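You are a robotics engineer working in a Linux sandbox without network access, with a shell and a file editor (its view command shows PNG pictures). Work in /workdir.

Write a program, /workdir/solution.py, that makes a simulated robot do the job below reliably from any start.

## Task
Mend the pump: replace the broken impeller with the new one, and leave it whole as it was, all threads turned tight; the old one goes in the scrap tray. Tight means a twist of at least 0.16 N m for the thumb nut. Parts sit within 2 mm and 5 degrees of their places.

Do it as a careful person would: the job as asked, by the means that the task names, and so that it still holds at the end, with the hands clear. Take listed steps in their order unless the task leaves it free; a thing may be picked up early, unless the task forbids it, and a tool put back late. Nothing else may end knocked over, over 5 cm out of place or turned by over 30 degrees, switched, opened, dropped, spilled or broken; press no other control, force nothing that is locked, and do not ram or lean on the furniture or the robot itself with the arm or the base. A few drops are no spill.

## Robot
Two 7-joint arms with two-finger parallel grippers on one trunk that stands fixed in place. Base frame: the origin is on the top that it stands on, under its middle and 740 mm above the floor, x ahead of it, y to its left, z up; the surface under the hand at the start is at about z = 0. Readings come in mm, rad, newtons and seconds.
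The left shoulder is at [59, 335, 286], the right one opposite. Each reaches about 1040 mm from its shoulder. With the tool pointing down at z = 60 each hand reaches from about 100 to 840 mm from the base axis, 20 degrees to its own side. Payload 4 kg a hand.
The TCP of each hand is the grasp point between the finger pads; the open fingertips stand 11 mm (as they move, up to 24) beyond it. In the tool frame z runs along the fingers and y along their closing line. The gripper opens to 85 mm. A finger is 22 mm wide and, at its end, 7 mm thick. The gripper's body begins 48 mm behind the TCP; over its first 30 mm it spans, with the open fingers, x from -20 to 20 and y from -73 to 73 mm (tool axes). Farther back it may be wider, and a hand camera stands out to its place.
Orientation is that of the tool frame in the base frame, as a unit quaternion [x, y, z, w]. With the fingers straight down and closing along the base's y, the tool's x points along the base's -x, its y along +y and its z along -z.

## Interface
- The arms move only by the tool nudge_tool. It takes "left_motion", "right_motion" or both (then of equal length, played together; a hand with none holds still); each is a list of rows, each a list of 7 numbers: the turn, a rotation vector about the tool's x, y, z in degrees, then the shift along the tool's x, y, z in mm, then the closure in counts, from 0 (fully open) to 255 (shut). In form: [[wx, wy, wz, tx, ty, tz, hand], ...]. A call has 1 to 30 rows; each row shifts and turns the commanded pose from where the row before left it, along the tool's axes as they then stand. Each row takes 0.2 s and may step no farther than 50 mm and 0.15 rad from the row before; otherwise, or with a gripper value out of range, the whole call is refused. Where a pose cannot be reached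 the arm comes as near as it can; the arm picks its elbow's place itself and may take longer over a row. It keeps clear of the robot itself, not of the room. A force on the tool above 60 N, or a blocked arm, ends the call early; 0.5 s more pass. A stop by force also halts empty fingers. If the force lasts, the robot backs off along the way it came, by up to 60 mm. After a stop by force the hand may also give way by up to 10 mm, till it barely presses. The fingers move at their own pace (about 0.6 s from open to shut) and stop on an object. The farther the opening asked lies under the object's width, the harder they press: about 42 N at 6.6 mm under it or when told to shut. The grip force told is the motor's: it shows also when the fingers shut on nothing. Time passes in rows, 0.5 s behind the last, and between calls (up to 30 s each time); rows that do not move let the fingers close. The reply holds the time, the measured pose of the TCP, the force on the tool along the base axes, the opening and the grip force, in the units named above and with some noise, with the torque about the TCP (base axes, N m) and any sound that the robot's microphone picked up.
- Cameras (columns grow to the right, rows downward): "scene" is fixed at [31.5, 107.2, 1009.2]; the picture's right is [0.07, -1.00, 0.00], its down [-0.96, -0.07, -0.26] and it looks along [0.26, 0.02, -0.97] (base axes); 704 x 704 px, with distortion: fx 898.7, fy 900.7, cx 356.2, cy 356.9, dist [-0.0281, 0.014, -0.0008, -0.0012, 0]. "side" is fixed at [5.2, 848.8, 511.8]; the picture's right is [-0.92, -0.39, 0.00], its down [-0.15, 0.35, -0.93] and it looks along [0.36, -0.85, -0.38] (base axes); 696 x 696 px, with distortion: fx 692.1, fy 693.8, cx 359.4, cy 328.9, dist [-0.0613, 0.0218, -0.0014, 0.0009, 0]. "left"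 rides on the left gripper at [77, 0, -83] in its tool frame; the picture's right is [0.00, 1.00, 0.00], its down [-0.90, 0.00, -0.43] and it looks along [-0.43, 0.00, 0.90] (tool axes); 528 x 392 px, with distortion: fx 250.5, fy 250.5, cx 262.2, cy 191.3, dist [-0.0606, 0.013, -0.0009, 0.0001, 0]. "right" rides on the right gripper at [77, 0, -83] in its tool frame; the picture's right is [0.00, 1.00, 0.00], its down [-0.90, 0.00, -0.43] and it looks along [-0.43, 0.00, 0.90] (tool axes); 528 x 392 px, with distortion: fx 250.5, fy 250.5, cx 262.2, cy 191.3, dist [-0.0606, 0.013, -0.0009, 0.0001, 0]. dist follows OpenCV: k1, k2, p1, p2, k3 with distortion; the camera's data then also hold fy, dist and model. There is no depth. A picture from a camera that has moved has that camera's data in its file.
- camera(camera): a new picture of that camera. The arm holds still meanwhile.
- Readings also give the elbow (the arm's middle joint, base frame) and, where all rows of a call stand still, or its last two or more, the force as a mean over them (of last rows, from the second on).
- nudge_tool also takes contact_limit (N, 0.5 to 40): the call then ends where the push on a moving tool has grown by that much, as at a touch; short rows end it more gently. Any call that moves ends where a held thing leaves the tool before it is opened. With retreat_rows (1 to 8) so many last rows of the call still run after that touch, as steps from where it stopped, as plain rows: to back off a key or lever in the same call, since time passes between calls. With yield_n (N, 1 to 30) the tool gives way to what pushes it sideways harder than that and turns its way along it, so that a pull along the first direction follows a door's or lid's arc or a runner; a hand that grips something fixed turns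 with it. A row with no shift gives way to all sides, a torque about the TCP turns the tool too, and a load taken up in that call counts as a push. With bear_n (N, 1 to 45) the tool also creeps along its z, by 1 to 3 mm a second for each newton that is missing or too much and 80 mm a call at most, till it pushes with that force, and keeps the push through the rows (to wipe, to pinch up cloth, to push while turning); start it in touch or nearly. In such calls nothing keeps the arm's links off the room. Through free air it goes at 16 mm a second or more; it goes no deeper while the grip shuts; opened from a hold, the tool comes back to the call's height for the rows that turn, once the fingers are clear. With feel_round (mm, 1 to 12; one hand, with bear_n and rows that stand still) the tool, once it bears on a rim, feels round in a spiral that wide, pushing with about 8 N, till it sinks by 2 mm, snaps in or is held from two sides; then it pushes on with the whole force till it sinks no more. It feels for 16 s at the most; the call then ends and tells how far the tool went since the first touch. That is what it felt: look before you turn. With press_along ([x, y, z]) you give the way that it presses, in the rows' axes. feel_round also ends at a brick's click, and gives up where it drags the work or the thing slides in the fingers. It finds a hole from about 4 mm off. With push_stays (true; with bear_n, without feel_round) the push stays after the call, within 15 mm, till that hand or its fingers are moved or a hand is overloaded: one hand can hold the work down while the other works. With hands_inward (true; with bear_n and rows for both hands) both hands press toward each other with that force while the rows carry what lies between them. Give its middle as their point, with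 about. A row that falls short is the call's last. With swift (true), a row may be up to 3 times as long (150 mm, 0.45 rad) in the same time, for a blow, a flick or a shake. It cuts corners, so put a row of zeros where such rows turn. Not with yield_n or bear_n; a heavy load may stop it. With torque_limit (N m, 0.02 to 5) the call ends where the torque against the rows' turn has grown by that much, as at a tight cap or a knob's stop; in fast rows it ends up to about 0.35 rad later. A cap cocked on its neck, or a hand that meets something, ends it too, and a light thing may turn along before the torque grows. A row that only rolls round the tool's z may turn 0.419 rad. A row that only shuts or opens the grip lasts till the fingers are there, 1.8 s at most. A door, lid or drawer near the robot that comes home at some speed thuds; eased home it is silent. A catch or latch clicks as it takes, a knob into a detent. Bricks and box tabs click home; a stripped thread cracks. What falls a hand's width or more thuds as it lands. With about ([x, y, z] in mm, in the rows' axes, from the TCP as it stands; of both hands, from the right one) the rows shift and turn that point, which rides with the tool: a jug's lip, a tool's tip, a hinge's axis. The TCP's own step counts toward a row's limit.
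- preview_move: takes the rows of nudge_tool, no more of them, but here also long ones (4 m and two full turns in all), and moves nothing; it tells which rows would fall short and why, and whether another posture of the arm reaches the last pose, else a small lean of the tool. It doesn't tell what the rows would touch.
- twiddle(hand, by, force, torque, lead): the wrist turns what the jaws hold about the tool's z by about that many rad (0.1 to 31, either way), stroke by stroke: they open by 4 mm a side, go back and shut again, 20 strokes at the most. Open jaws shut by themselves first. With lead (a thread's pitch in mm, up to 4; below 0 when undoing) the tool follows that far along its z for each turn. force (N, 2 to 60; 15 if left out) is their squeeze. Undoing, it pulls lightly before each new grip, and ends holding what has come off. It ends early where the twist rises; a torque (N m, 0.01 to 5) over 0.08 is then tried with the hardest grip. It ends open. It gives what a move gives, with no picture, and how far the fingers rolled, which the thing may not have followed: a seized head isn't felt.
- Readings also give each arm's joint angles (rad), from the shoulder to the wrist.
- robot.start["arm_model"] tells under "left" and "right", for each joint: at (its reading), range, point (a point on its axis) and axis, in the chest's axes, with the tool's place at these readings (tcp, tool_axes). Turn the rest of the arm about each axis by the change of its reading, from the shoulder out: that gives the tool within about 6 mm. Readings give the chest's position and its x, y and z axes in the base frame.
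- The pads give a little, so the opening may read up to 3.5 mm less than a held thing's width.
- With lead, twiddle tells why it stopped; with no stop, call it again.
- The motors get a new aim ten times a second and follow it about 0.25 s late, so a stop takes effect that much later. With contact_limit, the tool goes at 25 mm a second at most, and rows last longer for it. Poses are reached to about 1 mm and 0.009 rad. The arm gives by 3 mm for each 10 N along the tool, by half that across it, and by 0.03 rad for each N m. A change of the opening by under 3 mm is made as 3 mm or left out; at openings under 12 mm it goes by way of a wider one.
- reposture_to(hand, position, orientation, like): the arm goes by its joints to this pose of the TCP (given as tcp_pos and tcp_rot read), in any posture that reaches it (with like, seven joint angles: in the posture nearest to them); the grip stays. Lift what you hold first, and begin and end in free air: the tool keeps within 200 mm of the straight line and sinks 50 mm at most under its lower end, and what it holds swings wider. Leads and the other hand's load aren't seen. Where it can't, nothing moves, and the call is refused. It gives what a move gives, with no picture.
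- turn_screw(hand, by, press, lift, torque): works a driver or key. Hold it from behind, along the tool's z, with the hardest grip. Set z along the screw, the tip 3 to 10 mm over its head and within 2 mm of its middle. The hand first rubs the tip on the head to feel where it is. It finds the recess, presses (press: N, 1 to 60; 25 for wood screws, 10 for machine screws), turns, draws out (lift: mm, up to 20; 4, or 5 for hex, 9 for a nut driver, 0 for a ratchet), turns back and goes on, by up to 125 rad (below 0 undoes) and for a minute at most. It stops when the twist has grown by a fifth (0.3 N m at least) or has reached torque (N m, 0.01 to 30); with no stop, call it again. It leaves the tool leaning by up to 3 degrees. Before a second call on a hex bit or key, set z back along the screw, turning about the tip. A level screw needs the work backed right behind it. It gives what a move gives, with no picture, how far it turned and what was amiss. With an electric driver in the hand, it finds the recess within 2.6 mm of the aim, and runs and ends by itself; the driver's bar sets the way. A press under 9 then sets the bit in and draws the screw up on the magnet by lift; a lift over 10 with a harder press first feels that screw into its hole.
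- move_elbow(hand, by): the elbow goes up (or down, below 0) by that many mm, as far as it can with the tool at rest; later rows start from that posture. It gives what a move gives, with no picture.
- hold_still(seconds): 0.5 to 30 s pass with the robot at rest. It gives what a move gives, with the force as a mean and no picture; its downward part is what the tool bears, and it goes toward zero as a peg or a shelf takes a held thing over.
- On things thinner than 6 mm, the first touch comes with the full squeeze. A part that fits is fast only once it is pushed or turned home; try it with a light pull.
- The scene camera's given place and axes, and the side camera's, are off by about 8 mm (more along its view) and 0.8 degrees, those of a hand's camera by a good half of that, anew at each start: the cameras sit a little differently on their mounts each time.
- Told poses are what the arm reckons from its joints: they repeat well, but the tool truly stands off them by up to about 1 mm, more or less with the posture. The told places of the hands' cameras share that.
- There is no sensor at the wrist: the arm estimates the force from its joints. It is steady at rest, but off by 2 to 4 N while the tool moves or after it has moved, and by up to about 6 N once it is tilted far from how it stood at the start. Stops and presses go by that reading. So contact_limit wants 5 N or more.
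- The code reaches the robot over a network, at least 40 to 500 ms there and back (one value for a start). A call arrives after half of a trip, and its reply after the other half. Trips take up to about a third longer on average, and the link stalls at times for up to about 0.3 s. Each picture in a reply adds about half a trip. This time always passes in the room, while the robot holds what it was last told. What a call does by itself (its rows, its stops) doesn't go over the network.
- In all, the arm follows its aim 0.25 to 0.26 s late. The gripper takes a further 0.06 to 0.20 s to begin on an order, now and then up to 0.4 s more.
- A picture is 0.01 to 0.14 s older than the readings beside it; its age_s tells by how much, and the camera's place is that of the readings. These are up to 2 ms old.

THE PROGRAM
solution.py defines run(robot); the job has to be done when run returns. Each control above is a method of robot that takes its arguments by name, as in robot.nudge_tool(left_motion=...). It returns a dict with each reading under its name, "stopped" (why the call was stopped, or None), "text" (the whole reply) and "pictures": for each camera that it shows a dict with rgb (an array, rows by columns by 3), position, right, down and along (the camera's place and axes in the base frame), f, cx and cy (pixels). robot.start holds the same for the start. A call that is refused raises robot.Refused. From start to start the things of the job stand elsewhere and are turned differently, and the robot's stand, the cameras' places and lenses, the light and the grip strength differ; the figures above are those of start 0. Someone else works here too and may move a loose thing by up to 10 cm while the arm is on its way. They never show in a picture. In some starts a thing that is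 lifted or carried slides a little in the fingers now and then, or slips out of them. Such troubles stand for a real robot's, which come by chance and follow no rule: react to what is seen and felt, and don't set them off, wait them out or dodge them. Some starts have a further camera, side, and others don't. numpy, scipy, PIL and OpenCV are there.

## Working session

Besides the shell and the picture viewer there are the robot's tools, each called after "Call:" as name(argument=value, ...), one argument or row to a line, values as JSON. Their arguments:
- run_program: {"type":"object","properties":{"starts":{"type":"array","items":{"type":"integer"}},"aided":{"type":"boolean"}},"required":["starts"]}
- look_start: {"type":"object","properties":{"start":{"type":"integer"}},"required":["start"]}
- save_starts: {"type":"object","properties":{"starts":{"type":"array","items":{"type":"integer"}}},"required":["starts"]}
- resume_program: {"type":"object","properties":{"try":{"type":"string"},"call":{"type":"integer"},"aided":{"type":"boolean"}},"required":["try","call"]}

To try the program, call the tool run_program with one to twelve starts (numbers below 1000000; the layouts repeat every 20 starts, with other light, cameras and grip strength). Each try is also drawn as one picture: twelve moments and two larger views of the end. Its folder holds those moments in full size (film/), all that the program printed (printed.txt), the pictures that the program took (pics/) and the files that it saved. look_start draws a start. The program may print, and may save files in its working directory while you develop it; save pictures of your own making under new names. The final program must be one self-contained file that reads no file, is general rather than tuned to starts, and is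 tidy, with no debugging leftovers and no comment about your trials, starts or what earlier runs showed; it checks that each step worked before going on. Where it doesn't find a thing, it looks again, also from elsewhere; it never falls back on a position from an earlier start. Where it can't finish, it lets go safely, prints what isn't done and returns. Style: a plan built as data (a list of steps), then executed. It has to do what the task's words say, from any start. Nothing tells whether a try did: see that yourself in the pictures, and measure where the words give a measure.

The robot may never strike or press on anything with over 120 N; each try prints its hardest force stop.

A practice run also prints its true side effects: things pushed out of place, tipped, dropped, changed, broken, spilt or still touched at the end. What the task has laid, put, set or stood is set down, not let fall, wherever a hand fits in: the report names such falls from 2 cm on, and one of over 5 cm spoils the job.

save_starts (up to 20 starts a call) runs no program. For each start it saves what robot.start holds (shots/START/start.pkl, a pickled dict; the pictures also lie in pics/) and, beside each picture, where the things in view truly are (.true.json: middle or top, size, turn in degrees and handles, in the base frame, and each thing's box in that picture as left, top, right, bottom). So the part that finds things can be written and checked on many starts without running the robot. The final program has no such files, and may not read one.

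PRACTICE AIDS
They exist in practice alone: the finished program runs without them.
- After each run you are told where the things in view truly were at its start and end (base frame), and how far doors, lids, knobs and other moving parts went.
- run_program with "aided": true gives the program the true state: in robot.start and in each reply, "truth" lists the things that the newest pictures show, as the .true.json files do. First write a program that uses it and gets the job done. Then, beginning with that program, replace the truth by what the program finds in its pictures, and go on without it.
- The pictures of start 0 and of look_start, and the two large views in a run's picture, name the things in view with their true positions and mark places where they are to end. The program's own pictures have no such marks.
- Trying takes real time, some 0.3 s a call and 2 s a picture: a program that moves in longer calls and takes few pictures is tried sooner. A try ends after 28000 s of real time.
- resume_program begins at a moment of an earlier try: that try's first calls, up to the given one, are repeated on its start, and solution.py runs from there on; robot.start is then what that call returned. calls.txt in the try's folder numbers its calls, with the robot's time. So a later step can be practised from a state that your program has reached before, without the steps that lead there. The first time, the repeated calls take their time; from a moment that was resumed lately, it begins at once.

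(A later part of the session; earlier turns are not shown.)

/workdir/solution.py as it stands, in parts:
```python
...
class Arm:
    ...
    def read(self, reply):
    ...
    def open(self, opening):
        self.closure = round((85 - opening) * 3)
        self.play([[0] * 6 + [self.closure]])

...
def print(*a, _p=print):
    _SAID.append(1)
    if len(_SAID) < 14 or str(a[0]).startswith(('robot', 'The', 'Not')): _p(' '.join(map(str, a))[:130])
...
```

```bash
cd /workdir; ./mk.sh; awk 'length>120{print FILENAME": "FNR}' solution.py; python - <<'E'
import ast,re
s=open('solution.py').read(); t=ast.parse(s)
names=set()
for n in ast.walk(t):
    if isinstance(n,(ast.FunctionDef,ast.ClassDef)): names.add(n.name)
    if isinstance(n,ast.Name) and isinstance(n.ctx,ast.Store): names.add(n.id)
    if isinstance(n,ast.Attribute) and isinstance(n.ctx,ast.Store): names.add(n.attr)
    if isinstance(n,ast.alias): names.add(n.asname or n.name)
print([n for n in names if len(re.findall(r'\b'+n+r'\b',s))<2])
E
diff /tmp/solution_061.py solution.py | grep -c '^[<>]'; cat src/c_view.py src/d_fit.py
```

```text
1703 solution.py
['__mul__', '__call__']
98
# ---------------------------------------------------------------- pictures

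def mat_colour(rgb, hint=None):
    """The mat's colour in this picture: its commonest tint, near the hinted one if given."""
    pixels = rgb[::3, ::3].reshape(-1, 3)
    logs = np.log(pixels)
    tints = logs[:, [0, 2]] - logs[:, [1]]
    if hint is None:
        greenish = tints.sum(axis=1) < -0.1
        tint = np.median(tints[greenish], axis=0)
    else:
        tint = np.log(hint[[0, 2]] / hint[1])
    for radius in (0.07, 0.05, 0.04):
        near = (np.linalg.norm(tints - tint, axis=1) < radius) & (pixels[:, 1] > 55)
        if near.mean() < 0.03:
            return hint
        tint = tints[near].mean(axis=0)
    return np.median(pixels[near], axis=0)


class Lens:
    """How a camera differs from what is told of it: its place on its mount and its focal length."""

    def __init__(self):
        self.adjust(np.zeros(7))

    def adjust(self, errors):
        self.errors = np.array(errors)
        self.mount = Pose().nudged(errors[:3], errors[3:6])
        self.zoom = 1 + errors[6] / 100


class View:
    """A picture with its camera, and its colours measured against the mat's."""

    def __init__(self, picture, lens, mat_hint=None, hiding=()):
        axes = np.array([picture['right'], picture['down'], picture['along']], float).T
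        self.told = Pose(picture['position'], axes)
        self.lens = lens
        self.focal = np.array([picture['f'], picture.get('fy', picture['f'])], float)
        self.centre = np.array([picture['cx'], picture['cy']], float)
        self.dist = np.array(picture.get('dist', np.zeros(5)), float)
        rgb = cv2.GaussianBlur(np.asarray(picture['rgb'], np.float32), (0, 0), 0.7) + 4
        self.mat = mat_colour(rgb, mat_hint)
        self.rgb = rgb / self.mat.astype(np.float32)
        self.size = rgb.shape[:2]
        self.hidden = self.paint(hiding, grow=2)
        self.maps = {}

    @property
    def camera(self):
        return self.told * self.lens.mount

    def project(self, points):
        local = self.camera.inverse()(points)
        flat = np.clip(local[..., :2] / np.maximum(local[..., 2:], 1.0), -3, 3)
        k1, k2, p1, p2, k3 = self.dist
        x, y = flat[..., 0], flat[..., 1]
        r2 = np.minimum(x * x + y * y, 2.5)
        gain = 1 + r2 * (k1 + r2 * (k2 + r2 * k3))
        bent = np.stack([x * gain + 2 * p1 * x * y + p2 * (r2 + 2 * x * x),
                         y * gain + 2 * p2 * x * y + p1 * (r2 + 2 * y * y)], axis=-1)
        return bent * self.focal * self.lens.zoom + self.centre

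    def on_level(self, pixel, z):
        """Where a pixel's ray meets the level z."""
        bent = (np.reshape(pixel, (1, 1, 2)) - self.centre) / (self.focal * self.lens.zoom)
        flat = cv2.undistortPoints(bent, np.eye(3), self.dist).ravel()
        camera = self.camera
        ray = camera.axes @ [*flat, 1.0]
        return camera.pos + ray * (z - camera.pos[2]) / min(ray[2], -1e-3)

    def paint(self, solids, grow=0):
        """A mask of the pixels that these convex solids cover."""
        mask = np.zeros(self.size, np.uint8)
        for solid in solids:
            hull = cv2.convexHull(np.round(self.project(solid) * 16).astype(np.int32))
            cv2.fillConvexPoly(mask, hull, 1, shift=4)
        return cv2.dilate(mask, np.ones((2 * grow + 1,) * 2, np.uint8)) > 0

    def behind(self, solids):
        """The same view, less what these solids hide."""
        view = copy(self)
        view.hidden = self.hidden | self.paint(solids, grow=2)
        return view

    def shows(self, pixels, margin=3):
        """Which of these pixels lie in the picture and clear of the fingers."""
        limits = np.array(self.size[::-1]) - 1
        inside = ((pixels >= margin) & (pixels <= limits - margin)).all(axis=-1)
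        return inside & ~self.at(self.hidden, pixels)

    def at(self, image, pixels):
        nearest = np.clip(np.round(pixels).astype(int), 0, np.array(self.size[::-1]) - 1)
        return image[nearest[..., 1], nearest[..., 0]]

    def share(self, colour):
        """How much each pixel, from 0 to 1, is of this colour."""
        if colour not in self.maps:
            logs = np.log(self.rgb)
            if colour == 'mat':
                logs = cv2.GaussianBlur(logs, (0, 0), 1.2)
            red, blue = logs[..., 0] - logs[..., 1], logs[..., 2] - logs[..., 1]
            self.maps[colour] = COLOURS[colour](red, blue, logs.mean(axis=2)).astype(np.float32)
        return self.maps[colour]


# Colours by log(red / green), log(blue / green) and log(brightness), all relative to the mat.
COLOURS = {
    'wood': lambda r, b, v: (ramp(r, .14, .24) * ramp(r, .58, .48)
                             * ramp(b, -.08, -.16) * ramp(b, -.65, -.5)),
    'tan': lambda r, b, v: ramp(r, .12, .22) * ramp(b, -.1, -.18) * ramp(b, -.58, -.42),
    'yellow': lambda r, b, v: ramp(b, -.3, -.55) * ramp(r, -.05, .05) * ramp(r, .7, .6),
    'blue': lambda r, b, v: ramp(b - r, .25, .55) * ramp(r, -.05, -.2) * ramp(b, .03, .12),
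    'green': lambda r, b, v: ramp(-r - b, .2, .45) * ramp(r, -.05, -.15) * ramp(b, -.05, -.15),
    'red': lambda r, b, v: ramp(r, .4, .7) * ramp(b, -.4, -.25),
    'white': lambda r, b, v: (np.maximum(ramp(v, .15, .3), ramp(r + b, .05, .11) * ramp(v, -.35, -.15))
                              * ramp(np.hypot(r - .1, b - .03), .26, .18)),
    'mat': lambda r, b, v: (ramp(np.abs(r + b + .01), .085, .065) * ramp(np.abs(r - b - .05), .21, .17)
                            * ramp(v, -.7, -.55) * ramp(v, .6, .5)),
}


# ---------------------------------------------------------------- fitting shapes to pictures

def outline(shape, pose, view):
    """Visible points of the shape's outline and holes: (own points, outward normals, on a hole?)."""
    points, normals, on_hole = [], [], []
    solids = [pose(piece) for piece in shape.pieces]
    for index, piece in enumerate(shape.pieces):
        pixels = view.project(solids[index])
        corners = cv2.convexHull(pixels.astype(np.float32), returnPoints=False).ravel()
        corners = np.r_[corners, corners[0]]
        run = np.r_[0, np.cumsum(np.linalg.norm(np.diff(pixels[corners], axis=0), axis=1))]
        marks = np.arange(0.7, min(run[-1], 4000), 2.0)
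        own, ahead = (np.stack([np.interp(marks + step, run, piece[corners, axis]) for axis in range(3)], 1)
                      for step in (0, 0.2))
        here = view.project(pose(own))
        along = view.project(pose(ahead)) - here
        normal = along[:, ::-1] * [1, -1] / (np.linalg.norm(along, axis=1, keepdims=True) + 1e-9)
        normal *= np.sign(((here - pixels.mean(axis=0)) * normal).sum(axis=1, keepdims=True))
        others = view.paint(solids[:index] + solids[index + 1:] + [pose(cover) for cover in shape.covers])
        keep = ~view.at(others, here + 1.5 * normal) & ~view.at(others, here + 3 * normal)
        points.append(own[keep])
        normals.append(normal[keep])
        on_hole.append(np.zeros(keep.sum(), bool))
    eye = pose.inverse()(view.camera.pos) - shape.middle
    facing = eye[2] / np.linalg.norm(eye)
    for x, y, z, radius in shape.holes if facing > 0.25 else shape.foot_holes if facing < -0.25 else []:
        own = circle(radius, z, (x, y), 18 if radius < 6 else 48)
        here = view.project(pose(own))
        along = np.roll(here, -1, axis=0) - np.roll(here, 1, axis=0)
        normal = along[:, ::-1] * [1, -1] / (np.linalg.norm(along, axis=1, keepdims=True) + 1e-9)
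        points.append(own)
        normals.append(normal * np.sign(((here.mean(axis=0) - here) * normal).sum(axis=1, keepdims=True)))
        on_hole.append(np.ones(len(own), bool))
    points, normals, on_hole = (np.concatenate(part) for part in (points, normals, on_hole))
    here = view.project(pose(points))
    keep = view.shows(here - 2 * normals) & view.shows(here + 2 * normals)
    return points[keep], normals[keep], on_hole[keep]


def find_edges(shape, pose, view, reach):
    """For each outline point, the edge of the shape's colour within reach pixels across it."""
    points, normals, on_hole = outline(shape, pose, view)
    if not len(points):
        return points, normals, normals, on_hole, on_hole
    here = view.project(pose(points))
    steps = np.arange(-reach - 2.5, reach + 2.6, 0.5)
    grid = (here[:, None] + steps[None, :, None] * normals[:, None]).astype(np.float32)
    rgb, share = (cv2.remap(image, grid[..., 0], grid[..., 1], cv2.INTER_LINEAR, None, cv2.BORDER_REPLICATE)
                  for image in (view.rgb, view.share(shape.colour)))
    slope = np.linalg.norm(rgb[:, 2:] - rgb[:, :-2], axis=2)[:, 3:-3]
    light = rgb.sum(axis=2)
    leaves = share[:, :-8] - share[:, 8:]
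    darkens = ramp(light[:, 1:-7] / light[:, 7:-1], 1.05, 1.5)
    score = np.sqrt(slope) * np.where(on_hole[:, None], darkens, leaves)
    peak = (slope[:, 1:-1] >= slope[:, :-2]) & (slope[:, 1:-1] > slope[:, 2:])
    offsets = steps[5:-5]
    score = score[:, 1:-1] * peak * np.exp(-0.5 * (offsets / (reach + 1.0)) ** 2)
    rows, best = np.arange(len(points)), score.argmax(axis=1)
    before, top, after = (slope[rows, best + shift] for shift in range(3))
    offset = offsets[best] + 0.25 * np.clip((after - before) / (2 * top - before - after + 1e-9), -1, 1)
    return points, normals, here + offset[:, None] * normals, on_hole, score[rows, best] > 0.06


@dataclass
class Fit:
    pose: Pose
    support: float      # share of the visible outline that lies on an edge
    count: int          # how many points do


def fit(shapes, pose, views, give, reaches=(5, 3, 2, 2), lens_give=(0,) * 7):
    """Fit shapes that share one pose to the views.

    give tells how far each of x, y, z and the turns about them may stray (0 holds it).
    With lens_give, the views' lens is adjusted as well.
    """
    lens = views[0].lens
    give = np.r_[give, 0.3, 0.5, lens_give]
    free = give > 0
    values = np.r_[np.zeros(8), lens.errors]

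    def apply(chosen):
        values[free] = chosen
        if free[8:].any():
            lens.adjust(values[8:])
        return pose.nudged(values[:3], values[3:6])

    def misses(chosen, matches):
        moved, result = apply(chosen), []
        for view, (points, normals, edges, on_hole, found) in matches:
            across = ((view.project(moved(points[found])) - edges[found]) * normals[found]).sum(axis=1)
            result.append(across + np.where(on_hole[found], values[7], values[6]))
        return np.concatenate(result)

    best = values[free]
    for reach in reaches:
        matches = [(view, find_edges(shape, apply(best), view, reach)) for view in views for shape in shapes]
        total = sum(len(match[0]) for _, match in matches)
        if total < 8:
            return Fit(apply(best), 0.0, 0)
        for _ in range(4):
            miss = misses(best, matches)
            slopes = np.stack([misses(best + step, matches) - miss for step in 0.01 * np.eye(len(best))], 1) / 0.01
            weight = 1 / (1 + (miss / (0.25 * reach)) ** 2)
            prior = 1 / give[free] ** 2
            best = best - np.linalg.solve((slopes.T * weight) @ slopes + np.diag(prior),
                                          (slopes.T * weight) @ miss + prior * best)
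    count = int((np.abs(misses(best, matches)) < 1.0).sum())
    return Fit(apply(best), count / total, count)


def centred(shape, place, axes):
    """The pose in which a shape with these axes has its middle at a place."""
    return Pose(place - axes @ shape.middle, axes)


def match_outline(shape, pose, view, window, turns):
    """Slide the shape's silhouette over the picture, at each of the turns: (score, best pose)."""
    votes = np.where(view.hidden, 0, 2 * view.share(shape.colour) - 1).astype(np.float32)
    anchor = pose(shape.middle)
    best = -1.0, pose
    for turn in turns:
        turned = centred(shape, anchor, rot('z', turn) @ pose.axes)
        body = view.paint([turned(piece) for piece in shape.pieces])
        if body.sum() < 12:
            continue
        band = int(np.clip(np.sqrt(body.sum()) / 8, 2, 7))
        brush = cv2.getStructuringElement(cv2.MORPH_ELLIPSE, (2 * band + 1,) * 2)
        clear = ~view.paint([turned(cover) for cover in shape.covers])
        inner = body & (cv2.erode(body.astype(np.uint8), brush) == 0) & clear
        outer = ~body & (cv2.dilate(body.astype(np.uint8), brush) > 0) & clear
        stencil = (inner / max(inner.sum(), 1) - outer / max(outer.sum(), 1)).astype(np.float32) / 2
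        left, top, wide, high = cv2.boundingRect((inner | outer).astype(np.uint8))
        if not wide:
            continue
        area = np.pad(votes, window)[top:top + high + 2 * window, left:left + wide + 2 * window]
        scores = cv2.matchTemplate(area, stencil[top:top + high, left:left + wide], cv2.TM_CCORR)
        _, score, _, shift = cv2.minMaxLoc(scores)
        if score > best[0]:
            moved = view.on_level(view.project(anchor) + shift - window, anchor[2])
            best = score, turned.nudged(moved - anchor)
    return best


def vane_yaw(pose, view):
    """An impeller's yaw, from the bright top edges of its vanes."""
    yaws = np.arange(0, 360, 1.5)
    tops = np.stack([circle(radius, 14.8, count=len(yaws)) for radius in range(10, 22, 2)]) + pose.pos
    pixels = view.project(tops).astype(np.float32)
    light = cv2.remap(view.rgb, pixels[..., 0], pixels[..., 1], cv2.INTER_LINEAR).sum(axis=(0, 2))
    ridge = light - np.maximum(np.roll(light, 7), np.roll(light, -7))
    folded = ndimage.gaussian_filter1d(ridge.reshape(6, -1).sum(axis=0), 1.5, mode='wrap')
    return pose.yaw + wrap(yaws[folded.argmax()] - pose.yaw, 60)


UPRIGHT = (30, 30, 0, 0, 0, 0)


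def settle_on(shape, pose, view, window):
    """The shape, upright at the pose's height, within window pixels of that pose; or None.

    It keeps the pose's yaw unless the view speaks for another.
    """
    turns = wrap(np.arange(0, shape.period, 6), shape.period) if shape.period else [0]
    score, match = match_outline(shape, pose, view, window, turns)
    if score < 0.3:
        return None
    if shape is IMPELLER:
        match = fit([shape], match, [view], UPRIGHT, (4, 2)).pose
        return fit([shape], Pose(match.pos, yaw=vane_yaw(match, view)), [view], UPRIGHT, (2, 2))
    if not shape.period:
        return fit([shape], match, [view], UPRIGHT)
    turned = fit([shape], match, [view], (*UPRIGHT[:5], 20))
    unturned = fit([shape], Pose(turned.pose.pos, pose.axes), [view], (*UPRIGHT[:5], 0.4))
    return turned if turned.count > unturned.count + 10 else unturned


def patches(shape, view, z):
    """How much each pixel is the middle of a patch of the shape's colour and size; and that size."""
    radius = np.linalg.norm(shape.pieces[0][:, :2], axis=1).max()
    scale = radius * view.focal[0] / (view.camera.pos[2] - z)
    share = np.where(view.hidden, 0, view.share(shape.colour)).astype(np.float32)
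    return cv2.GaussianBlur(share, (0, 0), 0.6 * scale) - cv2.GaussianBlur(share, (0, 0), 1.2 * scale), scale


def search(shape, view, z, allowed):
    """All places in a view where the shape seems to stand at height z, best first."""
    middle = shape.middle[2] + z
    blob, scale = patches(shape, view, middle)
    peaks = np.argwhere((blob == ndimage.maximum_filter(blob, int(scale) + 3)) & (blob > 0.04))
    places = [view.on_level(peak[::-1].astype(float), middle) for peak in
              sorted(peaks, key=lambda peak: -blob[tuple(peak)])]
    fits = [settle_on(shape, Pose([*place[:2], z]), view, int(0.6 * scale) + 3)
            for place in [place for place in places if allowed(place[:2])][:8]]
    return sorted((found for found in fits if found), key=lambda found: -found.support)


def likeliest_place(shape, views, floor, odds):
    """Where above these floor points the views agree best on a patch like the shape: (vote, place)."""
    maps = [patches(shape, view, 30)[0] for view in views]
    best = 0, None
    for z in range(8, 130, 6):
        places = floor + (0, 0, z)
        pixels = [view.project(places) for view in views]
        seen = np.array([view.shows(spots) for view, spots in zip(views, pixels)])
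        votes = np.array([view.at(image, spots) for view, image, spots in zip(views, maps, pixels)]) * seen
        vote = odds * votes.sum(axis=0) / (seen.sum(axis=0) + 1) * (seen.sum(axis=0) > 1)
        best = max(best, (vote.max(), places[vote.argmax()]), key=lambda option: option[0])
    return best


def fit_any_way(shape, place, views, bed):
    """The best fit of a shape with its middle near a place, whichever way it lies above the height bed."""
    spins = np.arange(0, shape.period or 1, 15)
    matches = []
    for way in chain(product([0], (0, 180), spins), product(range(0, 360, 30), (45, 90, 135), spins[::3])):
        pose = centred(shape, place, Rotation.from_euler('ZYZ', way, degrees=True).as_matrix())
        scores, poses = zip(*(match_outline(shape, pose, view, 15, [0]) for view in views))
        matches.append((sum(scores), Pose(np.mean([found.pos for found in poses], axis=0), pose.axes)))
    matches.sort(key=lambda match: -match[0])
    fits = [fit([shape], pose, views, (10,) * 6, (8, 5, 3, 2)) for _, pose in matches[:38]]
    return max(fits, key=lambda found: found.count * found.support ** 2 * (shape.span(found.pose)[0] > bed - 5))
```

```bash
cd /workdir; cp solution.py /tmp/solution_069.py; cp -r src /tmp/src_069; grep -c "development tracing" solution.py; md5sum solution.py
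```

```text
0
7de555c79a14af6bc3658165739f7df1  solution.py
```

Call:
run_program(
  starts=[268,269,270,271,272,273,274,275,276,277,278,283],
)

```text
start 268: the program ran to its end; ended at 1644 s after 814 calls; force stops 0; side effects: none; picture: runs/069_start268/film.png
truly, at the start (base frame, mm): pump motor middle [227.0, -105.0, 61.0], turned -99.0 degrees; new impeller middle [385.0, -158.0, 8.0], turned -17.0 degrees; pump housing middle [224.0, -122.0, 97.0], turned -99.0 degrees; clamp ring middle [228.0, -94.0, 116.0], turned -99.0 degrees; lock cap middle [227.0, -105.0, 94.0], turned -99.0 degrees; thumb nut middle [266.0, -137.0, 123.0], turned -99.0 degrees; thumb nut middle [235.0, -55.0, 123.0], turned -99.0 degrees; thumb nut middle [179.0, -124.0, 123.0], turned -99.0 degrees; broken impeller middle [227.0, -105.0, 79.0], turned -99.0 degrees; scrap tray top [268.0, 78.0, 4.0], turned -96.0 degrees; wheel stand middle [531.0, -410.0, 50.0], turned 0.0 degrees; wheel disc middle [290.0, -395.0, 16.0], turned 14.0 degrees; pointer post middle [450.0, -530.0, 30.0], turned 0.0 degrees; pump leaflet middle [589.0, 140.0, 133.0], turned -90.0 degrees; pointer middle [325.0, -530.0, 5.0], turned 6.0 degrees; prize wheel leaflet middle [675.0, -187.0, 133.0], turned 0.0 degrees
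truly, at the end (base frame, mm): pump motor middle [227.0, -103.0, 61.0], turned -99.0 degrees; new impeller middle [227.0, -102.0, 79.0], turned -40.0 degrees; pump housing middle [224.0, -119.0, 96.0], turned -99.0 degrees; clamp ring middle [228.0, -91.0, 116.0], turned -98.0 degrees; lock cap middle [227.0, -103.0, 94.0], turned -98.0 degrees; thumb nut middle [267.0, -135.0, 123.0], turned 48.0 degrees; thumb nut middle [235.0, -52.0, 123.0], turned 62.0 degrees; thumb nut middle [179.0, -121.0, 123.0], turned 78.0 degrees; broken impeller middle [269.0, 78.0, 12.0], turned -106.0 degrees; scrap tray top [268.0, 78.0, 4.0], turned -96.0 degrees; scrap tray middle [268.0, 78.0, 11.0], turned -96.0 degrees; small tier middle [310.0, 195.0, 12.0], turned -90.0 degrees; fountain base middle [338.0, 490.0, 40.0], turned -90.0 degrees; switch knob middle [220.0, 215.0, 9.0], turned -20.0 degrees; crown middle [415.0, 190.0, 9.0], turned -90.0 degrees; medium tier middle [253.0, 320.0, 13.0], turned -90.0 degrees
The pump is mended.

start 269: the program ran to its end; ended at 1686 s after 814 calls; force stops 0; side effects: none; picture: runs/069_start269/film.png
truly, at the start (base frame, mm): pump motor middle [245.0, 5.0, 61.0], turned -93.0 degrees; new impeller middle [281.0, -181.0, 8.0], turned -164.0 degrees; pump housing middle [244.0, -11.0, 97.0], turned -93.0 degrees; clamp ring middle [246.0, 17.0, 116.0], turned -93.0 degrees; lock cap middle [245.0, 5.0, 94.0], turned -93.0 degrees; thumb nut middle [287.0, -23.0, 123.0], turned -93.0 degrees; thumb nut middle [248.0, 56.0, 123.0], turned -93.0 degrees; thumb nut middle [199.0, -18.0, 123.0], turned -93.0 degrees; broken impeller middle [245.0, 5.0, 79.0], turned -93.0 degrees; scrap tray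 top [182.0, 157.0, 4.0], turned -96.0 degrees; pump leaflet middle [589.0, 190.0, 133.0], turned -90.0 degrees; crown middle [415.0, 240.0, 9.0], turned -90.0 degrees; large tier middle [400.0, 360.0, 13.0], turned -90.0 degrees; small tier middle [310.0, 245.0, 12.0], turned -90.0 degrees; prize wheel leaflet middle [675.0, -137.0, 133.0], turned 0.0 degrees; medium tier middle [253.0, 370.0, 13.0], turned -90.0 degrees
truly, at the end (base frame, mm): pump motor middle [244.0, 6.0, 61.0], turned -93.0 degrees; new impeller middle [245.0, 6.0, 79.0], turned -153.0 degrees; pump housing middle [243.0, -11.0, 96.0], turned -93.0 degrees; clamp ring middle [245.0, 17.0, 116.0], turned -93.0 degrees; lock cap middle [244.0, 6.0, 94.0], turned -93.0 degrees; thumb nut middle [287.0, -22.0, 123.0], turned 51.0 degrees; thumb nut middle [247.0, 57.0, 123.0], turned 71.0 degrees; thumb nut middle [199.0, -17.0, 123.0], turned 74.0 degrees; broken impeller middle [182.0, 157.0, 12.0], turned -105.0 degrees; scrap tray top [182.0, 157.0, 4.0], turned -96.0 degrees; scrap tray middle [182.0, 157.0, 11.0], turned -96.0 degrees; medium tier middle [253.0, 370.0, 13.0], turned -90.0 degrees; fountain base middle [338.0, 540.0, 40.0], turned -90.0 degrees; small tier middle [310.0, 245.0, 12.0], turned -90.0 degrees; auger middle [230.0, 690.0, 79.0], turned -70.0 degrees; large tier middle [400.0, 360.0, 13.0], turned -90.0 degrees
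The pump is mended.

start 270: the program ran to its end; ended at 1762 s after 822 calls; force stops 0; side effects: none; picture: runs/069_start270/film.png
truly, at the start (base frame, mm): pump motor middle [282.0, -60.0, 61.0], turned -78.0 degrees; new impeller middle [142.0, -153.0, 8.0], turned 59.0 degrees; coin trap middle [282.0, -60.0, 86.0], turned -78.0 degrees; pump housing middle [285.0, -76.0, 97.0], turned -78.0 degrees; clamp ring middle [279.0, -49.0, 116.0], turned -78.0 degrees; lock cap middle [282.0, -60.0, 94.0], turned -78.0 degrees; thumb nut middle [330.0, -76.0, 123.0], turned -78.0 degrees; thumb nut middle [271.0, -10.0, 123.0], turned -78.0 degrees; thumb nut middle [244.0, -94.0, 123.0], turned -78.0 degrees; broken impeller middle [282.0, -60.0, 79.0], turned -78.0 degrees; scrap tray top [255.0, 100.0, 4.0], turned -90.0 degrees; wheel disc middle [290.0, -395.0, 16.0], turned 14.0 degrees; pump leaflet middle [589.0, 140.0, 133.0], turned -90.0 degrees; crown middle [415.0, 190.0, 9.0], turned -90.0 degrees; small tier middle [310.0, 195.0, 12.0], turned -90.0 degrees; scrap tray middle [255.0, 100.0, 11.0], turned -90.0 degrees
truly, at the end (base frame, mm): pump motor middle [281.0, -60.0, 61.0], turned -78.0 degrees; new impeller middle [282.0, -60.0, 79.0], turned 43.0 degrees; coin trap middle [281.0, -60.0, 86.0], turned -78.0 degrees; pump housing middle [285.0, -76.0, 96.0], turned -78.0 degrees; clamp ring middle [279.0, -48.0, 116.0], turned -78.0 degrees; lock cap middle [281.0, -60.0, 94.0], turned -78.0 degrees; thumb nut middle [330.0, -76.0, 123.0], turned -10.0 degrees; thumb nut middle [271.0, -10.0, 123.0], turned 69.0 degrees; thumb nut middle [244.0, -94.0, 124.0], turned 179.0 degrees; broken impeller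 middle [255.0, 101.0, 12.0], turned -105.0 degrees; scrap tray top [255.0, 100.0, 4.0], turned -90.0 degrees; scrap tray middle [255.0, 100.0, 11.0], turned -90.0 degrees; small tier middle [310.0, 195.0, 12.0], turned -90.0 degrees; fountain base middle [338.0, 490.0, 40.0], turned -90.0 degrees; switch knob middle [220.0, 215.0, 9.0], turned -20.0 degrees; crown middle [415.0, 190.0, 9.0], turned -90.0 degrees
The pump is mended.

start 271: the program ran to its end; ended at 2009 s after 937 calls; force stops 0; side effects: none; picture: runs/069_start271/film.png
truly, at the start (base frame, mm): pump motor middle [367.0, -189.0, 61.0], turned -90.0 degrees; new impeller middle [116.0, -210.0, 8.0], turned -139.0 degrees; coin trap middle [367.0, -189.0, 86.0], turned -90.0 degrees; pump housing middle [367.0, -206.0, 97.0], turned -90.0 degrees; clamp ring middle [367.0, -178.0, 116.0], turned -90.0 degrees; lock cap middle [367.0, -189.0, 94.0], turned -90.0 degrees; thumb nut middle [411.0, -215.0, 123.0], turned -90.0 degrees; thumb nut middle [367.0, -138.0, 123.0], turned -90.0 degrees; thumb nut middle [323.0, -215.0, 123.0], turned -90.0 degrees; broken impeller middle [367.0, -189.0, 79.0], turned -90.0 degrees; scrap tray top [146.0, -77.0, 4.0], turned -138.0 degrees; pointer post middle [450.0, -580.0, 30.0], turned 0.0 degrees; peg block middle [325.0, -647.0, 11.0], turned 0.0 degrees; pointer middle [325.0, -580.0, 5.0], turned 6.0 degrees; pump leaflet middle [589.0, 90.0, 133.0], turned -90.0 degrees; pointer nut middle [580.0, -580.0, 10.0], turned 0.0 degrees
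truly, at the end (base frame, mm): pump motor middle [367.0, -188.0, 61.0], turned -90.0 degrees; new impeller middle [367.0, -188.0, 79.0], turned -150.0 degrees; coin trap middle [367.0, -188.0, 86.0], turned -90.0 degrees; pump housing middle [367.0, -205.0, 96.0], turned -90.0 degrees; clamp ring middle [368.0, -177.0, 116.0], turned -90.0 degrees; lock cap middle [367.0, -188.0, 94.0], turned -90.0 degrees; thumb nut middle [411.0, -214.0, 123.0], turned 59.0 degrees; thumb nut middle [367.0, -137.0, 123.0], turned 87.0 degrees; thumb nut middle [323.0, -214.0, 123.0], turned 80.0 degrees; broken impeller middle [146.0, -77.0, 12.0], turned -15.0 degrees; scrap tray top [146.0, -77.0, 4.0], turned -138.0 degrees; scrap tray middle [146.0, -77.0, 11.0], turned -138.0 degrees; small tier middle [310.0, 145.0, 12.0], turned -90.0 degrees; switch knob middle [220.0, 165.0, 9.0], turned -20.0 degrees; crown middle [415.0, 140.0, 9.0], turned -90.0 degrees; fountain base middle [338.0, 440.0, 40.0], turned -90.0 degrees
The pump is mended.

start 272: the program ran to its end; ended at 1840 s after 852 calls; force stops 0; side effects: none; picture: runs/069_start272/film.png
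truly, at the start (base frame, mm): pump motor middle [364.0, -69.0, 61.0], turned -90.0 degrees; new impeller middle [182.0, -3.0, 8.0], turned 7.0 degrees; coin trap middle [364.0, -69.0, 86.0], turned -90.0 degrees; pump housing middle [364.0, -85.0, 97.0], turned -90.0 degrees; clamp ring middle [364.0, -57.0, 116.0], turned -90.0 degrees; lock cap middle [364.0, -69.0, 94.0], turned -90.0 degrees; thumb nut middle [408.0, -95.0, 123.0], turned -90.0 degrees; thumb nut middle [364.0, -18.0, 123.0], turned -90.0 degrees; thumb nut middle [319.0, -94.0, 123.0], turned -90.0 degrees; broken impeller middle [364.0, -69.0, 79.0], turned -90.0 degrees; scrap tray top [193.0, 115.0, 4.0], turned -107.0 degrees; pump leaflet middle [589.0, 140.0, 133.0], turned -90.0 degrees; crown middle [415.0, 190.0, 9.0], turned -90.0 degrees; wheel disc middle [290.0, -395.0, 16.0], turned 14.0 degrees; small tier middle [310.0, 195.0, 12.0], turned -90.0 degrees; wheel stand middle [531.0, -410.0, 50.0], turned 0.0 degrees
truly, at the end (base frame, mm): pump motor middle [363.0, -69.0, 61.0], turned -90.0 degrees; new impeller middle [364.0, -69.0, 79.0], turned -30.0 degrees; coin trap middle [364.0, -69.0, 86.0], turned -90.0 degrees; pump housing middle [363.0, -86.0, 96.0], turned -90.0 degrees; clamp ring middle [364.0, -58.0, 116.0], turned -90.0 degrees; lock cap middle [363.0, -69.0, 94.0], turned -104.0 degrees; thumb nut middle [408.0, -95.0, 123.0], turned 44.0 degrees; thumb nut middle [363.0, -18.0, 123.0], turned 84.0 degrees; thumb nut middle [319.0, -95.0, 123.0], turned 97.0 degrees; broken impeller middle [193.0, 116.0, 12.0], turned -105.0 degrees; scrap tray top [193.0, 115.0, 4.0], turned -107.0 degrees; scrap tray middle [193.0, 115.0, 11.0], turned -107.0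 degrees; small tier middle [310.0, 195.0, 12.0], turned -90.0 degrees; fountain base middle [337.0, 490.0, 40.0], turned -90.0 degrees; switch knob middle [220.0, 215.0, 9.0], turned -20.0 degrees; crown middle [415.0, 190.0, 9.0], turned -90.0 degrees
The pump is mended.

start 273: the program ran to its end; ended at 2020 s after 827 calls; force stops 0; side effects: none; picture: runs/069_start273/film.png
truly, at the start (base frame, mm): pump motor middle [355.0, 46.0, 61.0], turned -94.0 degrees; new impeller middle [389.0, -127.0, 8.0], turned 38.0 degrees; coin trap middle [355.0, 46.0, 86.0], turned -94.0 degrees; pump housing middle [354.0, 30.0, 97.0], turned -94.0 degrees; clamp ring middle [356.0, 58.0, 116.0], turned -94.0 degrees; lock cap middle [355.0, 46.0, 94.0], turned -94.0 degrees; thumb nut middle [397.0, 18.0, 123.0], turned -94.0 degrees; thumb nut middle [359.0, 97.0, 123.0], turned -94.0 degrees; thumb nut middle [309.0, 24.0, 123.0], turned -94.0 degrees; broken impeller middle [355.0, 46.0, 79.0], turned -94.0 degrees; scrap tray top [145.0, 36.0, 4.0], turned -109.0 degrees; crown middle [415.0, 190.0, 9.0], turned -90.0 degrees; pump leaflet middle [589.0, 140.0, 133.0], turned -90.0 degrees; large tier middle [400.0, 310.0, 13.0], turned -90.0 degrees; small tier middle [310.0, 195.0, 12.0], turned -90.0 degrees; prize wheel leaflet middle [675.0, -187.0, 133.0], turned 0.0 degrees
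truly, at the end (base frame, mm): pump motor middle [355.0, 45.0, 61.0], turned -95.0 degrees; new impeller middle [355.0, 44.0, 79.0], turned 26.0 degrees; coin trap middle [356.0, 44.0, 86.0], turned -95.0 degrees; pump housing middle [354.0, 28.0, 96.0], turned -96.0 degrees; clamp ring middle [356.0, 55.0, 116.0], turned -96.0 degrees; lock cap middle [355.0, 45.0, 94.0], turned -80.0 degrees; thumb nut middle [397.0, 15.0, 123.0], turned 66.0 degrees; thumb nut middle [360.0, 96.0, 123.0], turned 71.0 degrees; thumb nut middle [309.0, 24.0, 123.0], turned 74.0 degrees; broken impeller middle [146.0, 37.0, 12.0], turned -165.0 degrees; scrap tray top [145.0, 36.0, 4.0], turned -109.0 degrees; scrap tray middle [145.0, 36.0, 11.0], turned -109.0 degrees; small tier middle [310.0, 195.0, 12.0], turned -90.0 degrees; fountain base middle [338.0, 490.0, 40.0], turned -90.0 degrees; switch knob middle [220.0, 215.0, 9.0], turned -20.0 degrees; auger middle [230.0, 640.0, 79.0], turned -70.0 degrees
The pump is mended.

start 274: the program ran to its end; ended at 1961 s after 883 calls; force stops 0; side effects: none; picture: runs/069_start274/film.png
truly, at the start (base frame, mm): pump motor middle [187.0, -25.0, 61.0], turned -89.0 degrees; new impeller middle [388.0, -111.0, 8.0], turned 61.0 degrees; pump housing middle [187.0, -42.0, 97.0], turned -89.0 degrees; clamp ring middle [187.0, -14.0, 116.0], turned -89.0 degrees; lock cap middle [187.0, -25.0, 94.0], turned -89.0 degrees; thumb nut middle [232.0, -50.0, 123.0], turned -89.0 degrees; thumb nut middle [186.0, 25.0, 123.0], turned -89.0 degrees; thumb nut middle [143.0, -52.0, 123.0], turned -89.0 degrees; broken impeller middle [187.0, -25.0, 79.0], turned -89.0 degrees; scrap tray top [352.0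, 125.0, 4.0], turned -61.0 degrees; pump leaflet middle [589.0, 190.0, 133.0], turned -90.0 degrees; crown middle [415.0, 240.0, 9.0], turned -90.0 degrees; prize wheel leaflet middle [675.0, -137.0, 133.0], turned 0.0 degrees; scrap tray middle [352.0, 125.0, 11.0], turned -61.0 degrees; wheel stand middle [531.0, -360.0, 50.0], turned 0.0 degrees; small tier middle [310.0, 245.0, 12.0], turned -90.0 degrees
truly, at the end (base frame, mm): pump motor middle [185.0, -24.0, 61.0], turned -89.0 degrees; new impeller middle [185.0, -24.0, 79.0], turned 31.0 degrees; pump housing middle [186.0, -41.0, 96.0], turned -89.0 degrees; clamp ring middle [185.0, -13.0, 116.0], turned -89.0 degrees; lock cap middle [185.0, -24.0, 94.0], turned -89.0 degrees; thumb nut middle [230.0, -49.0, 123.0], turned 6.0 degrees; thumb nut middle [184.0, 27.0, 123.0], turned 95.0 degrees; thumb nut middle [141.0, -51.0, 123.0], turned 80.0 degrees; broken impeller middle [351.0, 126.0, 12.0], turned -120.0 degrees; scrap tray top [352.0, 125.0, 4.0], turned -61.0 degrees; scrap tray middle [352.0, 125.0, 11.0], turned -61.0 degrees; fountain base middle [338.0, 540.0, 40.0], turned -90.0 degrees; medium tier middle [253.0, 370.0, 13.0], turned -90.0 degrees; small tier middle [310.0, 245.0, 12.0], turned -90.0 degrees; auger middle [230.0, 690.0, 79.0], turned -70.0 degrees; large tier middle [400.0, 360.0, 13.0], turned -90.0 degrees
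Could not screw on thumb nut 1: the fingers are empty
The pump is mended.

start 275: the program ran to its end; ended at 1802 s after 846 calls; force stops 0; side effects: none; picture: runs/069_start275/film.png
truly, at the start (base frame, mm): pump motor middle [324.0, -104.0, 61.0], turned -94.0 degrees; new impeller middle [159.0, 8.0, 8.0], turned -111.0 degrees; coin trap middle [324.0, -104.0, 86.0], turned -94.0 degrees; pump housing middle [323.0, -120.0, 97.0], turned -94.0 degrees; clamp ring middle [325.0, -92.0, 116.0], turned -94.0 degrees; lock cap middle [324.0, -104.0, 94.0], turned -94.0 degrees; thumb nut middle [366.0, -132.0, 123.0], turned -94.0 degrees; thumb nut middle [327.0, -53.0, 123.0], turned -94.0 degrees; thumb nut middle [278.0, -126.0, 123.0], turned -94.0 degrees; broken impeller middle [324.0, -104.0, 79.0], turned -94.0 degrees; scrap tray top [189.0, 121.0, 4.0], turned -111.0 degrees; pump leaflet middle [589.0, 140.0, 133.0], turned -90.0 degrees; crown middle [415.0, 190.0, 9.0], turned -90.0 degrees; small tier middle [310.0, 195.0, 12.0], turned -90.0 degrees; large tier middle [400.0, 310.0, 13.0], turned -90.0 degrees; switch knob middle [220.0, 215.0, 9.0], turned -20.0 degrees
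truly, at the end (base frame, mm): pump motor middle [323.0, -103.0, 61.0], turned -95.0 degrees; coin trap middle [324.0, -103.0, 86.0], turned -95.0 degrees; pump housing middle [322.0, -119.0, 96.0], turned -95.0 degrees; clamp ring middle [325.0, -91.0, 116.0], turned -95.0 degrees; thumb nut middle [365.0, -132.0, 123.0], turned 45.0 degrees; thumb nut middle [328.0, -52.0, 123.0], turned 66.0 degrees; thumb nut middle [277.0, -125.0, 123.0], turned 81.0 degrees; broken impeller middle [188.0, 121.0, 12.0], turned -119.0 degrees; scrap tray top [189.0, 121.0, 4.0], turned -111.0 degrees; scrap tray middle [189.0, 121.0, 11.0], turned -111.0 degrees; small tier middle [310.0, 195.0, 12.0], turned -90.0 degrees; fountain base middle [337.0, 490.0, 40.0], turned -90.0 degrees; auger middle [230.0, 640.0, 79.0], turned -70.0 degrees; switch knob middle [220.0, 215.0, 9.0], turned -20.0 degrees; crown middle [415.0, 190.0, 9.0], turned -90.0 degrees; medium tier middle [253.0, 320.0, 13.0], turned -90.0 degrees
The pump is mended.

start 276: the program ran to its end; ended at 2072 s after 830 calls; force stops 0; side effects: none; picture: runs/069_start276/film.png
truly, at the start (base frame, mm): pump motor middle [309.0, -59.0, 61.0], turned -84.0 degrees; new impeller middle [316.0, -232.0, 8.0], turned -31.0 degrees; coin trap middle [309.0, -59.0, 86.0], turned -84.0 degrees; pump housing middle [311.0, -75.0, 97.0], turned -84.0 degrees; clamp ring middle [308.0, -47.0, 116.0], turned -84.0 degrees; lock cap middle [309.0, -59.0, 94.0], turned -84.0 degrees; thumb nut middle [356.0, -80.0, 123.0], turned -84.0 degrees; thumb nut middle [304.0, -8.0, 123.0], turned -84.0 degrees; thumb nut middle [268.0, -88.0, 123.0], turned -84.0 degrees; broken impeller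 middle [309.0, -59.0, 79.0], turned -84.0 degrees; scrap tray top [147.0, 62.0, 4.0], turned -75.0 degrees; pump leaflet middle [589.0, 140.0, 133.0], turned -90.0 degrees; crown middle [415.0, 190.0, 9.0], turned -90.0 degrees; small tier middle [310.0, 195.0, 12.0], turned -90.0 degrees; prize wheel leaflet middle [675.0, -187.0, 133.0], turned 0.0 degrees; wheel stand middle [531.0, -410.0, 50.0], turned 0.0 degrees
truly, at the end (base frame, mm): pump motor middle [311.0, -57.0, 61.0], turned -84.0 degrees; new impeller middle [311.0, -57.0, 79.0], turned -25.0 degrees; coin trap middle [311.0, -57.0, 86.0], turned -84.0 degrees; pump housing middle [313.0, -73.0, 96.0], turned -84.0 degrees; clamp ring middle [309.0, -45.0, 116.0], turned -84.0 degrees; lock cap middle [311.0, -57.0, 94.0], turned -69.0 degrees; thumb nut middle [357.0, -78.0, 123.0], turned 64.0 degrees; thumb nut middle [305.0, -6.0, 123.0], turned 92.0 degrees; thumb nut middle [269.0, -87.0, 123.0], turned 90.0 degrees; broken impeller middle [148.0, 62.0, 12.0], turned -135.0 degrees; scrap tray top [147.0, 62.0, 4.0], turned -75.0 degrees; scrap tray middle [147.0, 62.0, 11.0], turned -75.0 degrees; small tier middle [310.0, 195.0, 12.0], turned -90.0 degrees; fountain base middle [338.0, 490.0, 40.0], turned -90.0 degrees; auger middle [230.0, 640.0, 79.0], turned -70.0 degrees; switch knob middle [220.0, 215.0, 9.0], turned -20.0 degrees
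The pump is mended.

start 277: the program ran to its end; ended at 1897 s after 819 calls; force stops 0; side effects: none; picture: runs/069_start277/film.png
truly, at the start (base frame, mm): pump motor middle [241.0, 4.0, 61.0], turned -72.0 degrees; new impeller middle [396.0, 156.0, 8.0], turned -25.0 degrees; pump housing middle [246.0, -11.0, 97.0], turned -72.0 degrees; clamp ring middle [237.0, 15.0, 116.0], turned -72.0 degrees; lock cap middle [241.0, 4.0, 94.0], turned -72.0 degrees; thumb nut middle [291.0, -6.0, 123.0], turned -72.0 degrees; thumb nut middle [225.0, 53.0, 123.0], turned -72.0 degrees; thumb nut middle [207.0, -34.0, 123.0], turned -72.0 degrees; broken impeller middle [241.0, 4.0, 79.0], turned -72.0 degrees; scrap tray top [182.0, 184.0, 4.0], turned -57.0 degrees; pump leaflet middle [589.0, 240.0, 133.0], turned -90.0 degrees; prize wheel leaflet middle [675.0, -86.0, 133.0], turned 0.0 degrees; wheel stand middle [531.0, -310.0, 50.0], turned 0.0 degrees; crown middle [415.0, 290.0, 9.0], turned -90.0 degrees; wheel disc middle [290.0, -295.0, 16.0], turned 14.0 degrees; small tier middle [310.0, 295.0, 12.0], turned -90.0 degrees
truly, at the end (base frame, mm): pump motor middle [242.0, 5.0, 61.0], turned -72.0 degrees; new impeller middle [242.0, 4.0, 79.0], turned -12.0 degrees; pump housing middle [247.0, -11.0, 96.0], turned -72.0 degrees; clamp ring middle [238.0, 15.0, 116.0], turned -72.0 degrees; lock cap middle [242.0, 5.0, 94.0], turned -87.0 degrees; thumb nut middle [292.0, -6.0, 123.0], turned 73.0 degrees; thumb nut middle [226.0, 53.0, 123.0], turned 117.0 degrees; thumb nut middle [208.0, -33.0, 123.0], turned 105.0 degrees; broken impeller middle [182.0, 184.0, 12.0], turned -91.0 degrees; scrap tray top [182.0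, 184.0, 4.0], turned -57.0 degrees; scrap tray middle [182.0, 184.0, 11.0], turned -57.0 degrees; medium tier middle [253.0, 420.0, 13.0], turned -90.0 degrees; wheel disc middle [290.0, -295.0, 16.0], turned 14.0 degrees; fountain base middle [337.0, 590.0, 40.0], turned -90.0 degrees; large tier middle [400.0, 410.0, 13.0], turned -90.0 degrees; switch knob middle [220.0, 315.0, 9.0], turned -20.0 degrees
The pump is mended.

start 278: the program ran to its end; ended at 1996 s after 815 calls; force stops 0; side effects: none; picture: runs/069_start278/film.png
truly, at the start (base frame, mm): pump motor middle [227.0, -100.0, 61.0], turned -63.0 degrees; new impeller middle [391.0, 120.0, 8.0], turned -86.0 degrees; coin trap middle [227.0, -100.0, 86.0], turned -63.0 degrees; pump housing middle [235.0, -115.0, 97.0], turned -63.0 degrees; clamp ring middle [222.0, -90.0, 116.0], turned -63.0 degrees; lock cap middle [227.0, -100.0, 94.0], turned -63.0 degrees; thumb nut middle [278.0, -103.0, 123.0], turned -63.0 degrees; thumb nut middle [204.0, -55.0, 123.0], turned -63.0 degrees; thumb nut middle [199.0, -143.0, 123.0], turned -63.0 degrees; broken impeller middle [227.0, -100.0, 79.0], turned -63.0 degrees; scrap tray top [262.0, 91.0, 4.0], turned -86.0 degrees; pump leaflet middle [589.0, 140.0, 133.0], turned -90.0 degrees; wheel stand middle [531.0, -410.0, 50.0], turned 0.0 degrees; crown middle [415.0, 190.0, 9.0], turned -90.0 degrees; wheel disc middle [290.0, -395.0, 16.0], turned 14.0 degrees; pointer post middle [450.0, -530.0, 30.0], turned 0.0 degrees
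truly, at the end (base frame, mm): pump motor middle [225.0, -101.0, 61.0], turned -64.0 degrees; new impeller middle [225.0, -101.0, 79.0], turned -62.0 degrees; coin trap middle [225.0, -101.0, 86.0], turned -63.0 degrees; pump housing middle [233.0, -116.0, 96.0], turned -63.0 degrees; clamp ring middle [220.0, -91.0, 116.0], turned -64.0 degrees; lock cap middle [225.0, -101.0, 94.0], turned -64.0 degrees; thumb nut middle [276.0, -104.0, 123.0], turned 100.0 degrees; thumb nut middle [203.0, -55.0, 123.0], turned 101.0 degrees; thumb nut middle [197.0, -143.0, 123.0], turned 100.0 degrees; broken impeller middle [263.0, 91.0, 12.0], turned -105.0 degrees; scrap tray top [262.0, 91.0, 4.0], turned -86.0 degrees; scrap tray middle [262.0, 91.0, 11.0], turned -86.0 degrees; small tier middle [310.0, 195.0, 12.0], turned -90.0 degrees; fountain base middle [338.0, 490.0, 40.0], turned -90.0 degrees; switch knob middle [220.0, 215.0, 9.0], turned -20.0 degrees; crown middle [415.0, 190.0, 9.0], turned -90.0 degrees
The pump is mended.

start 283: the program ran to its end; ended at 1068 s after 387 calls; force stops 0; side effects: none; picture: runs/069_start283/film.png
truly, at the start (base frame, mm): pump motor middle [274.0, -107.0, 61.0], turned -84.0 degrees; new impeller middle [425.0, -210.0, 8.0], turned 3.0 degrees; coin trap middle [274.0, -107.0, 86.0], turned -84.0 degrees; pump housing middle [276.0, -123.0, 97.0], turned -84.0 degrees; clamp ring middle [273.0, -95.0, 116.0], turned -84.0 degrees; lock cap middle [274.0, -107.0, 94.0], turned -84.0 degrees; thumb nut middle [321.0, -127.0, 123.0], turned -84.0 degrees; thumb nut middle [269.0, -56.0, 123.0], turned -84.0 degrees; thumb nut middle [233.0, -136.0, 123.0], turned -84.0 degrees; broken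 impeller middle [274.0, -107.0, 79.0], turned -84.0 degrees; scrap tray top [227.0, 66.0, 4.0], turned -83.0 degrees; pump leaflet middle [589.0, 140.0, 133.0], turned -90.0 degrees; wheel disc middle [290.0, -395.0, 16.0], turned 14.0 degrees; prize wheel leaflet middle [675.0, -186.0, 133.0], turned 0.0 degrees; crown middle [415.0, 190.0, 9.0], turned -90.0 degrees; wheel stand middle [531.0, -410.0, 50.0], turned 0.0 degrees
truly, at the end (base frame, mm): pump motor middle [275.0, -107.0, 61.0], turned -84.0 degrees; new impeller middle [425.0, -210.0, 8.0], turned 3.0 degrees; pump housing middle [276.0, -123.0, 97.0], turned -84.0 degrees; clamp ring middle [273.0, -95.0, 117.0], turned -84.0 degrees; lock cap middle [275.0, -107.0, 94.0], turned -84.0 degrees; thumb nut middle [400.0, -50.0, 11.0], turned 51.0 degrees; thumb nut middle [339.0, 21.0, 11.0], turned 26.0 degrees; thumb nut middle [160.0, -60.0, 11.0], turned 147.0 degrees; broken impeller middle [274.0, -106.0, 79.0], turned -84.0 degrees; scrap tray top [227.0, 66.0, 4.0], turned -83.0 degrees; fountain base middle [337.0, 490.0, 40.0], turned -90.0 degrees; auger middle [230.0, 640.0, 79.0], turned -70.0 degrees; medium tier middle [253.0, 320.0, 13.0], turned -90.0 degrees; auger nut middle [215.0, 570.0, 12.0], turned -90.0 degrees; prize wheel leaflet middle [675.0, -186.0, 133.0], turned 0.0 degrees; large tier middle [400.0, 310.0, 13.0], turned -90.0 degrees
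Could not unscrew thumb nut 3: the thumb nut 3 did not stay where it was set down
Could not unscrew thumb nut 3: the thumb nut 3 did not stay where it was set down
Could not unscrew thumb nut 3: the thumb nut 3 does not stay put
Could not unscrew thumb nut 3: the thumb nut 3 does not stay put
Not done: unscrew thumb nut 3; take off the clamp ring; take off the housing; take off the coin trap; take off the lock cap; put the broken impeller in the scrap tray; put on the new impeller; put on the lock cap; put on the coin trap; put on the housing; put on the clamp ring; screw on thumb nut 3; screw on thumb nut 2; screw on thumb nut 1; tighten thumb nut 1; tighten thumb nut 2; tighten thumb nut 3; tighten thumb nut 1 once more; tighten thumb nut 2 once more; tighten thumb nut 3 once more; slide the pump back to where it stood; see that thumb nut 1 sits in its place; see that thumb nut 2 sits in its place; see that thumb nut 3 sits in its place; see that the broken impeller is in the tray; take the hand away
```

```bash
cd /workdir; ls runs/069_start283/pics | grep png | tr '\n' ' '; cat mont.py; cat probe.py
```

```text
000_left.png 000_right.png 000_scene.png 000_side.png 008_right.png 011_right.png 013_right.png 016_right.png 018_right.png 021_right.png 023_right.png 028_right.png 032_right.png 079_right.png 104_right.png 106_right.png 109_right.png 113_right.png 118_right.png 120_right.png 123_right.png 163_right.png 189_right.png 192_right.png 194_right.png 198_right.png 202_right.png 205_right.png 208_right.png 242_right.png 268_right.png 270_right.png 272_right.png 276_right.png 280_right.png 282_right.png 285_right.png 291_right.png 293_right.png 295_right.png 299_right.png 302_right.png 308_right.png 311_right.png 315_right.png 319_right.png 322_right.png 325_right.png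 330_right.png 332_right.png 335_right.png 338_right.png 340_right.png 343_right.png 346_right.png 348_right.png 352_right.png 355_right.png 357_right.png 360_right.png 363_right.png 365_right.png 369_right.png 372_right.png 374_right.png 377_right.png 382_right.png 385_right.png 387_right.png 390_right.png 392_right.png 395_right.png 398_right.png 400_right.png 404_right.png 407_right.png 409_right.png 412_right.png 415_right.png 417_right.png 420_right.png 424_right.png 426_right.png 429_right.png 434_right.png 436_right.png 438_right.png import sys,cv2,numpy as np
def mont(ims,cols,out,scale=1.0,labels=None):
    ims=[cv2.imread(i) if isinstance(i,str) else i for i in ims]
    ims=[cv2.resize(i,None,fx=scale,fy=scale,interpolation=cv2.INTER_AREA if scale<1 else cv2.INTER_CUBIC) for i in ims]
    h=max(i.shape[0] for i in ims); w=max(i.shape[1] for i in ims)
    rows=(len(ims)+cols-1)//cols
    M=np.zeros((rows*h,cols*w,3),np.uint8)
    for k,i in enumerate(ims):
        i=i.copy()
        if labels: cv2.putText(i,str(labels[k]),(4,16),cv2.FONT_HERSHEY_SIMPLEX,0.55,(0,255,255),2)
        M[k//cols*h:k//cols*h+i.shape[0],k%cols*w:k%cols*w+i.shape[1]]=i
    cv2.imwrite(out,M)
if __name__=='__main__':
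    out=sys.argv[1]; cols=int(sys.argv[2]); sc=float(sys.argv[3]); f=sys.argv[4:]
    mont(f,cols,out,sc,[x.split('/')[-1][:-4] for x in f])

def _probe(j, nut):
    j.reach_for_nut(nut, end=1)
    j.look(); out = [f'{nut.name}: before {_nuts()}']
    a = j.arm
    t0 = j.robot.hold_still(seconds=1)['right_torque'][2]
    a.shut()
    y0 = a.stance[3]
    line = []
    for k in range(10):
        a.roll(1.0 if k < 6 else 3)
        t = j.robot.hold_still(seconds=0.5)['right_torque'][2]
        j.look()
        p = j.seat_of(nut).xy
        tr = [x for x in _S.truth if 'thumb' in x['name'] and np.linalg.norm(np.array(x['centre'][:2]) - p) < 10]
        line.append(f"{y0 - a.stance[3]:.1f}:{t - t0:.2f}:{tr[0]['yaw'] if tr else None}")
    a.open(nut.grip.opening)
    import builtins
    builtins.print(out[0], tr); builtins.print(' '.join(line))
_seek = Eyes.seek
Eyes.seek = lambda j, name, *a, **k: Pose([300, 300, 0]) if 'new' in name else _seek(j, name, *a, **k)
PLAN = PLAN[1:2] + [('probe', _probe, n) for n in NUTS]
```

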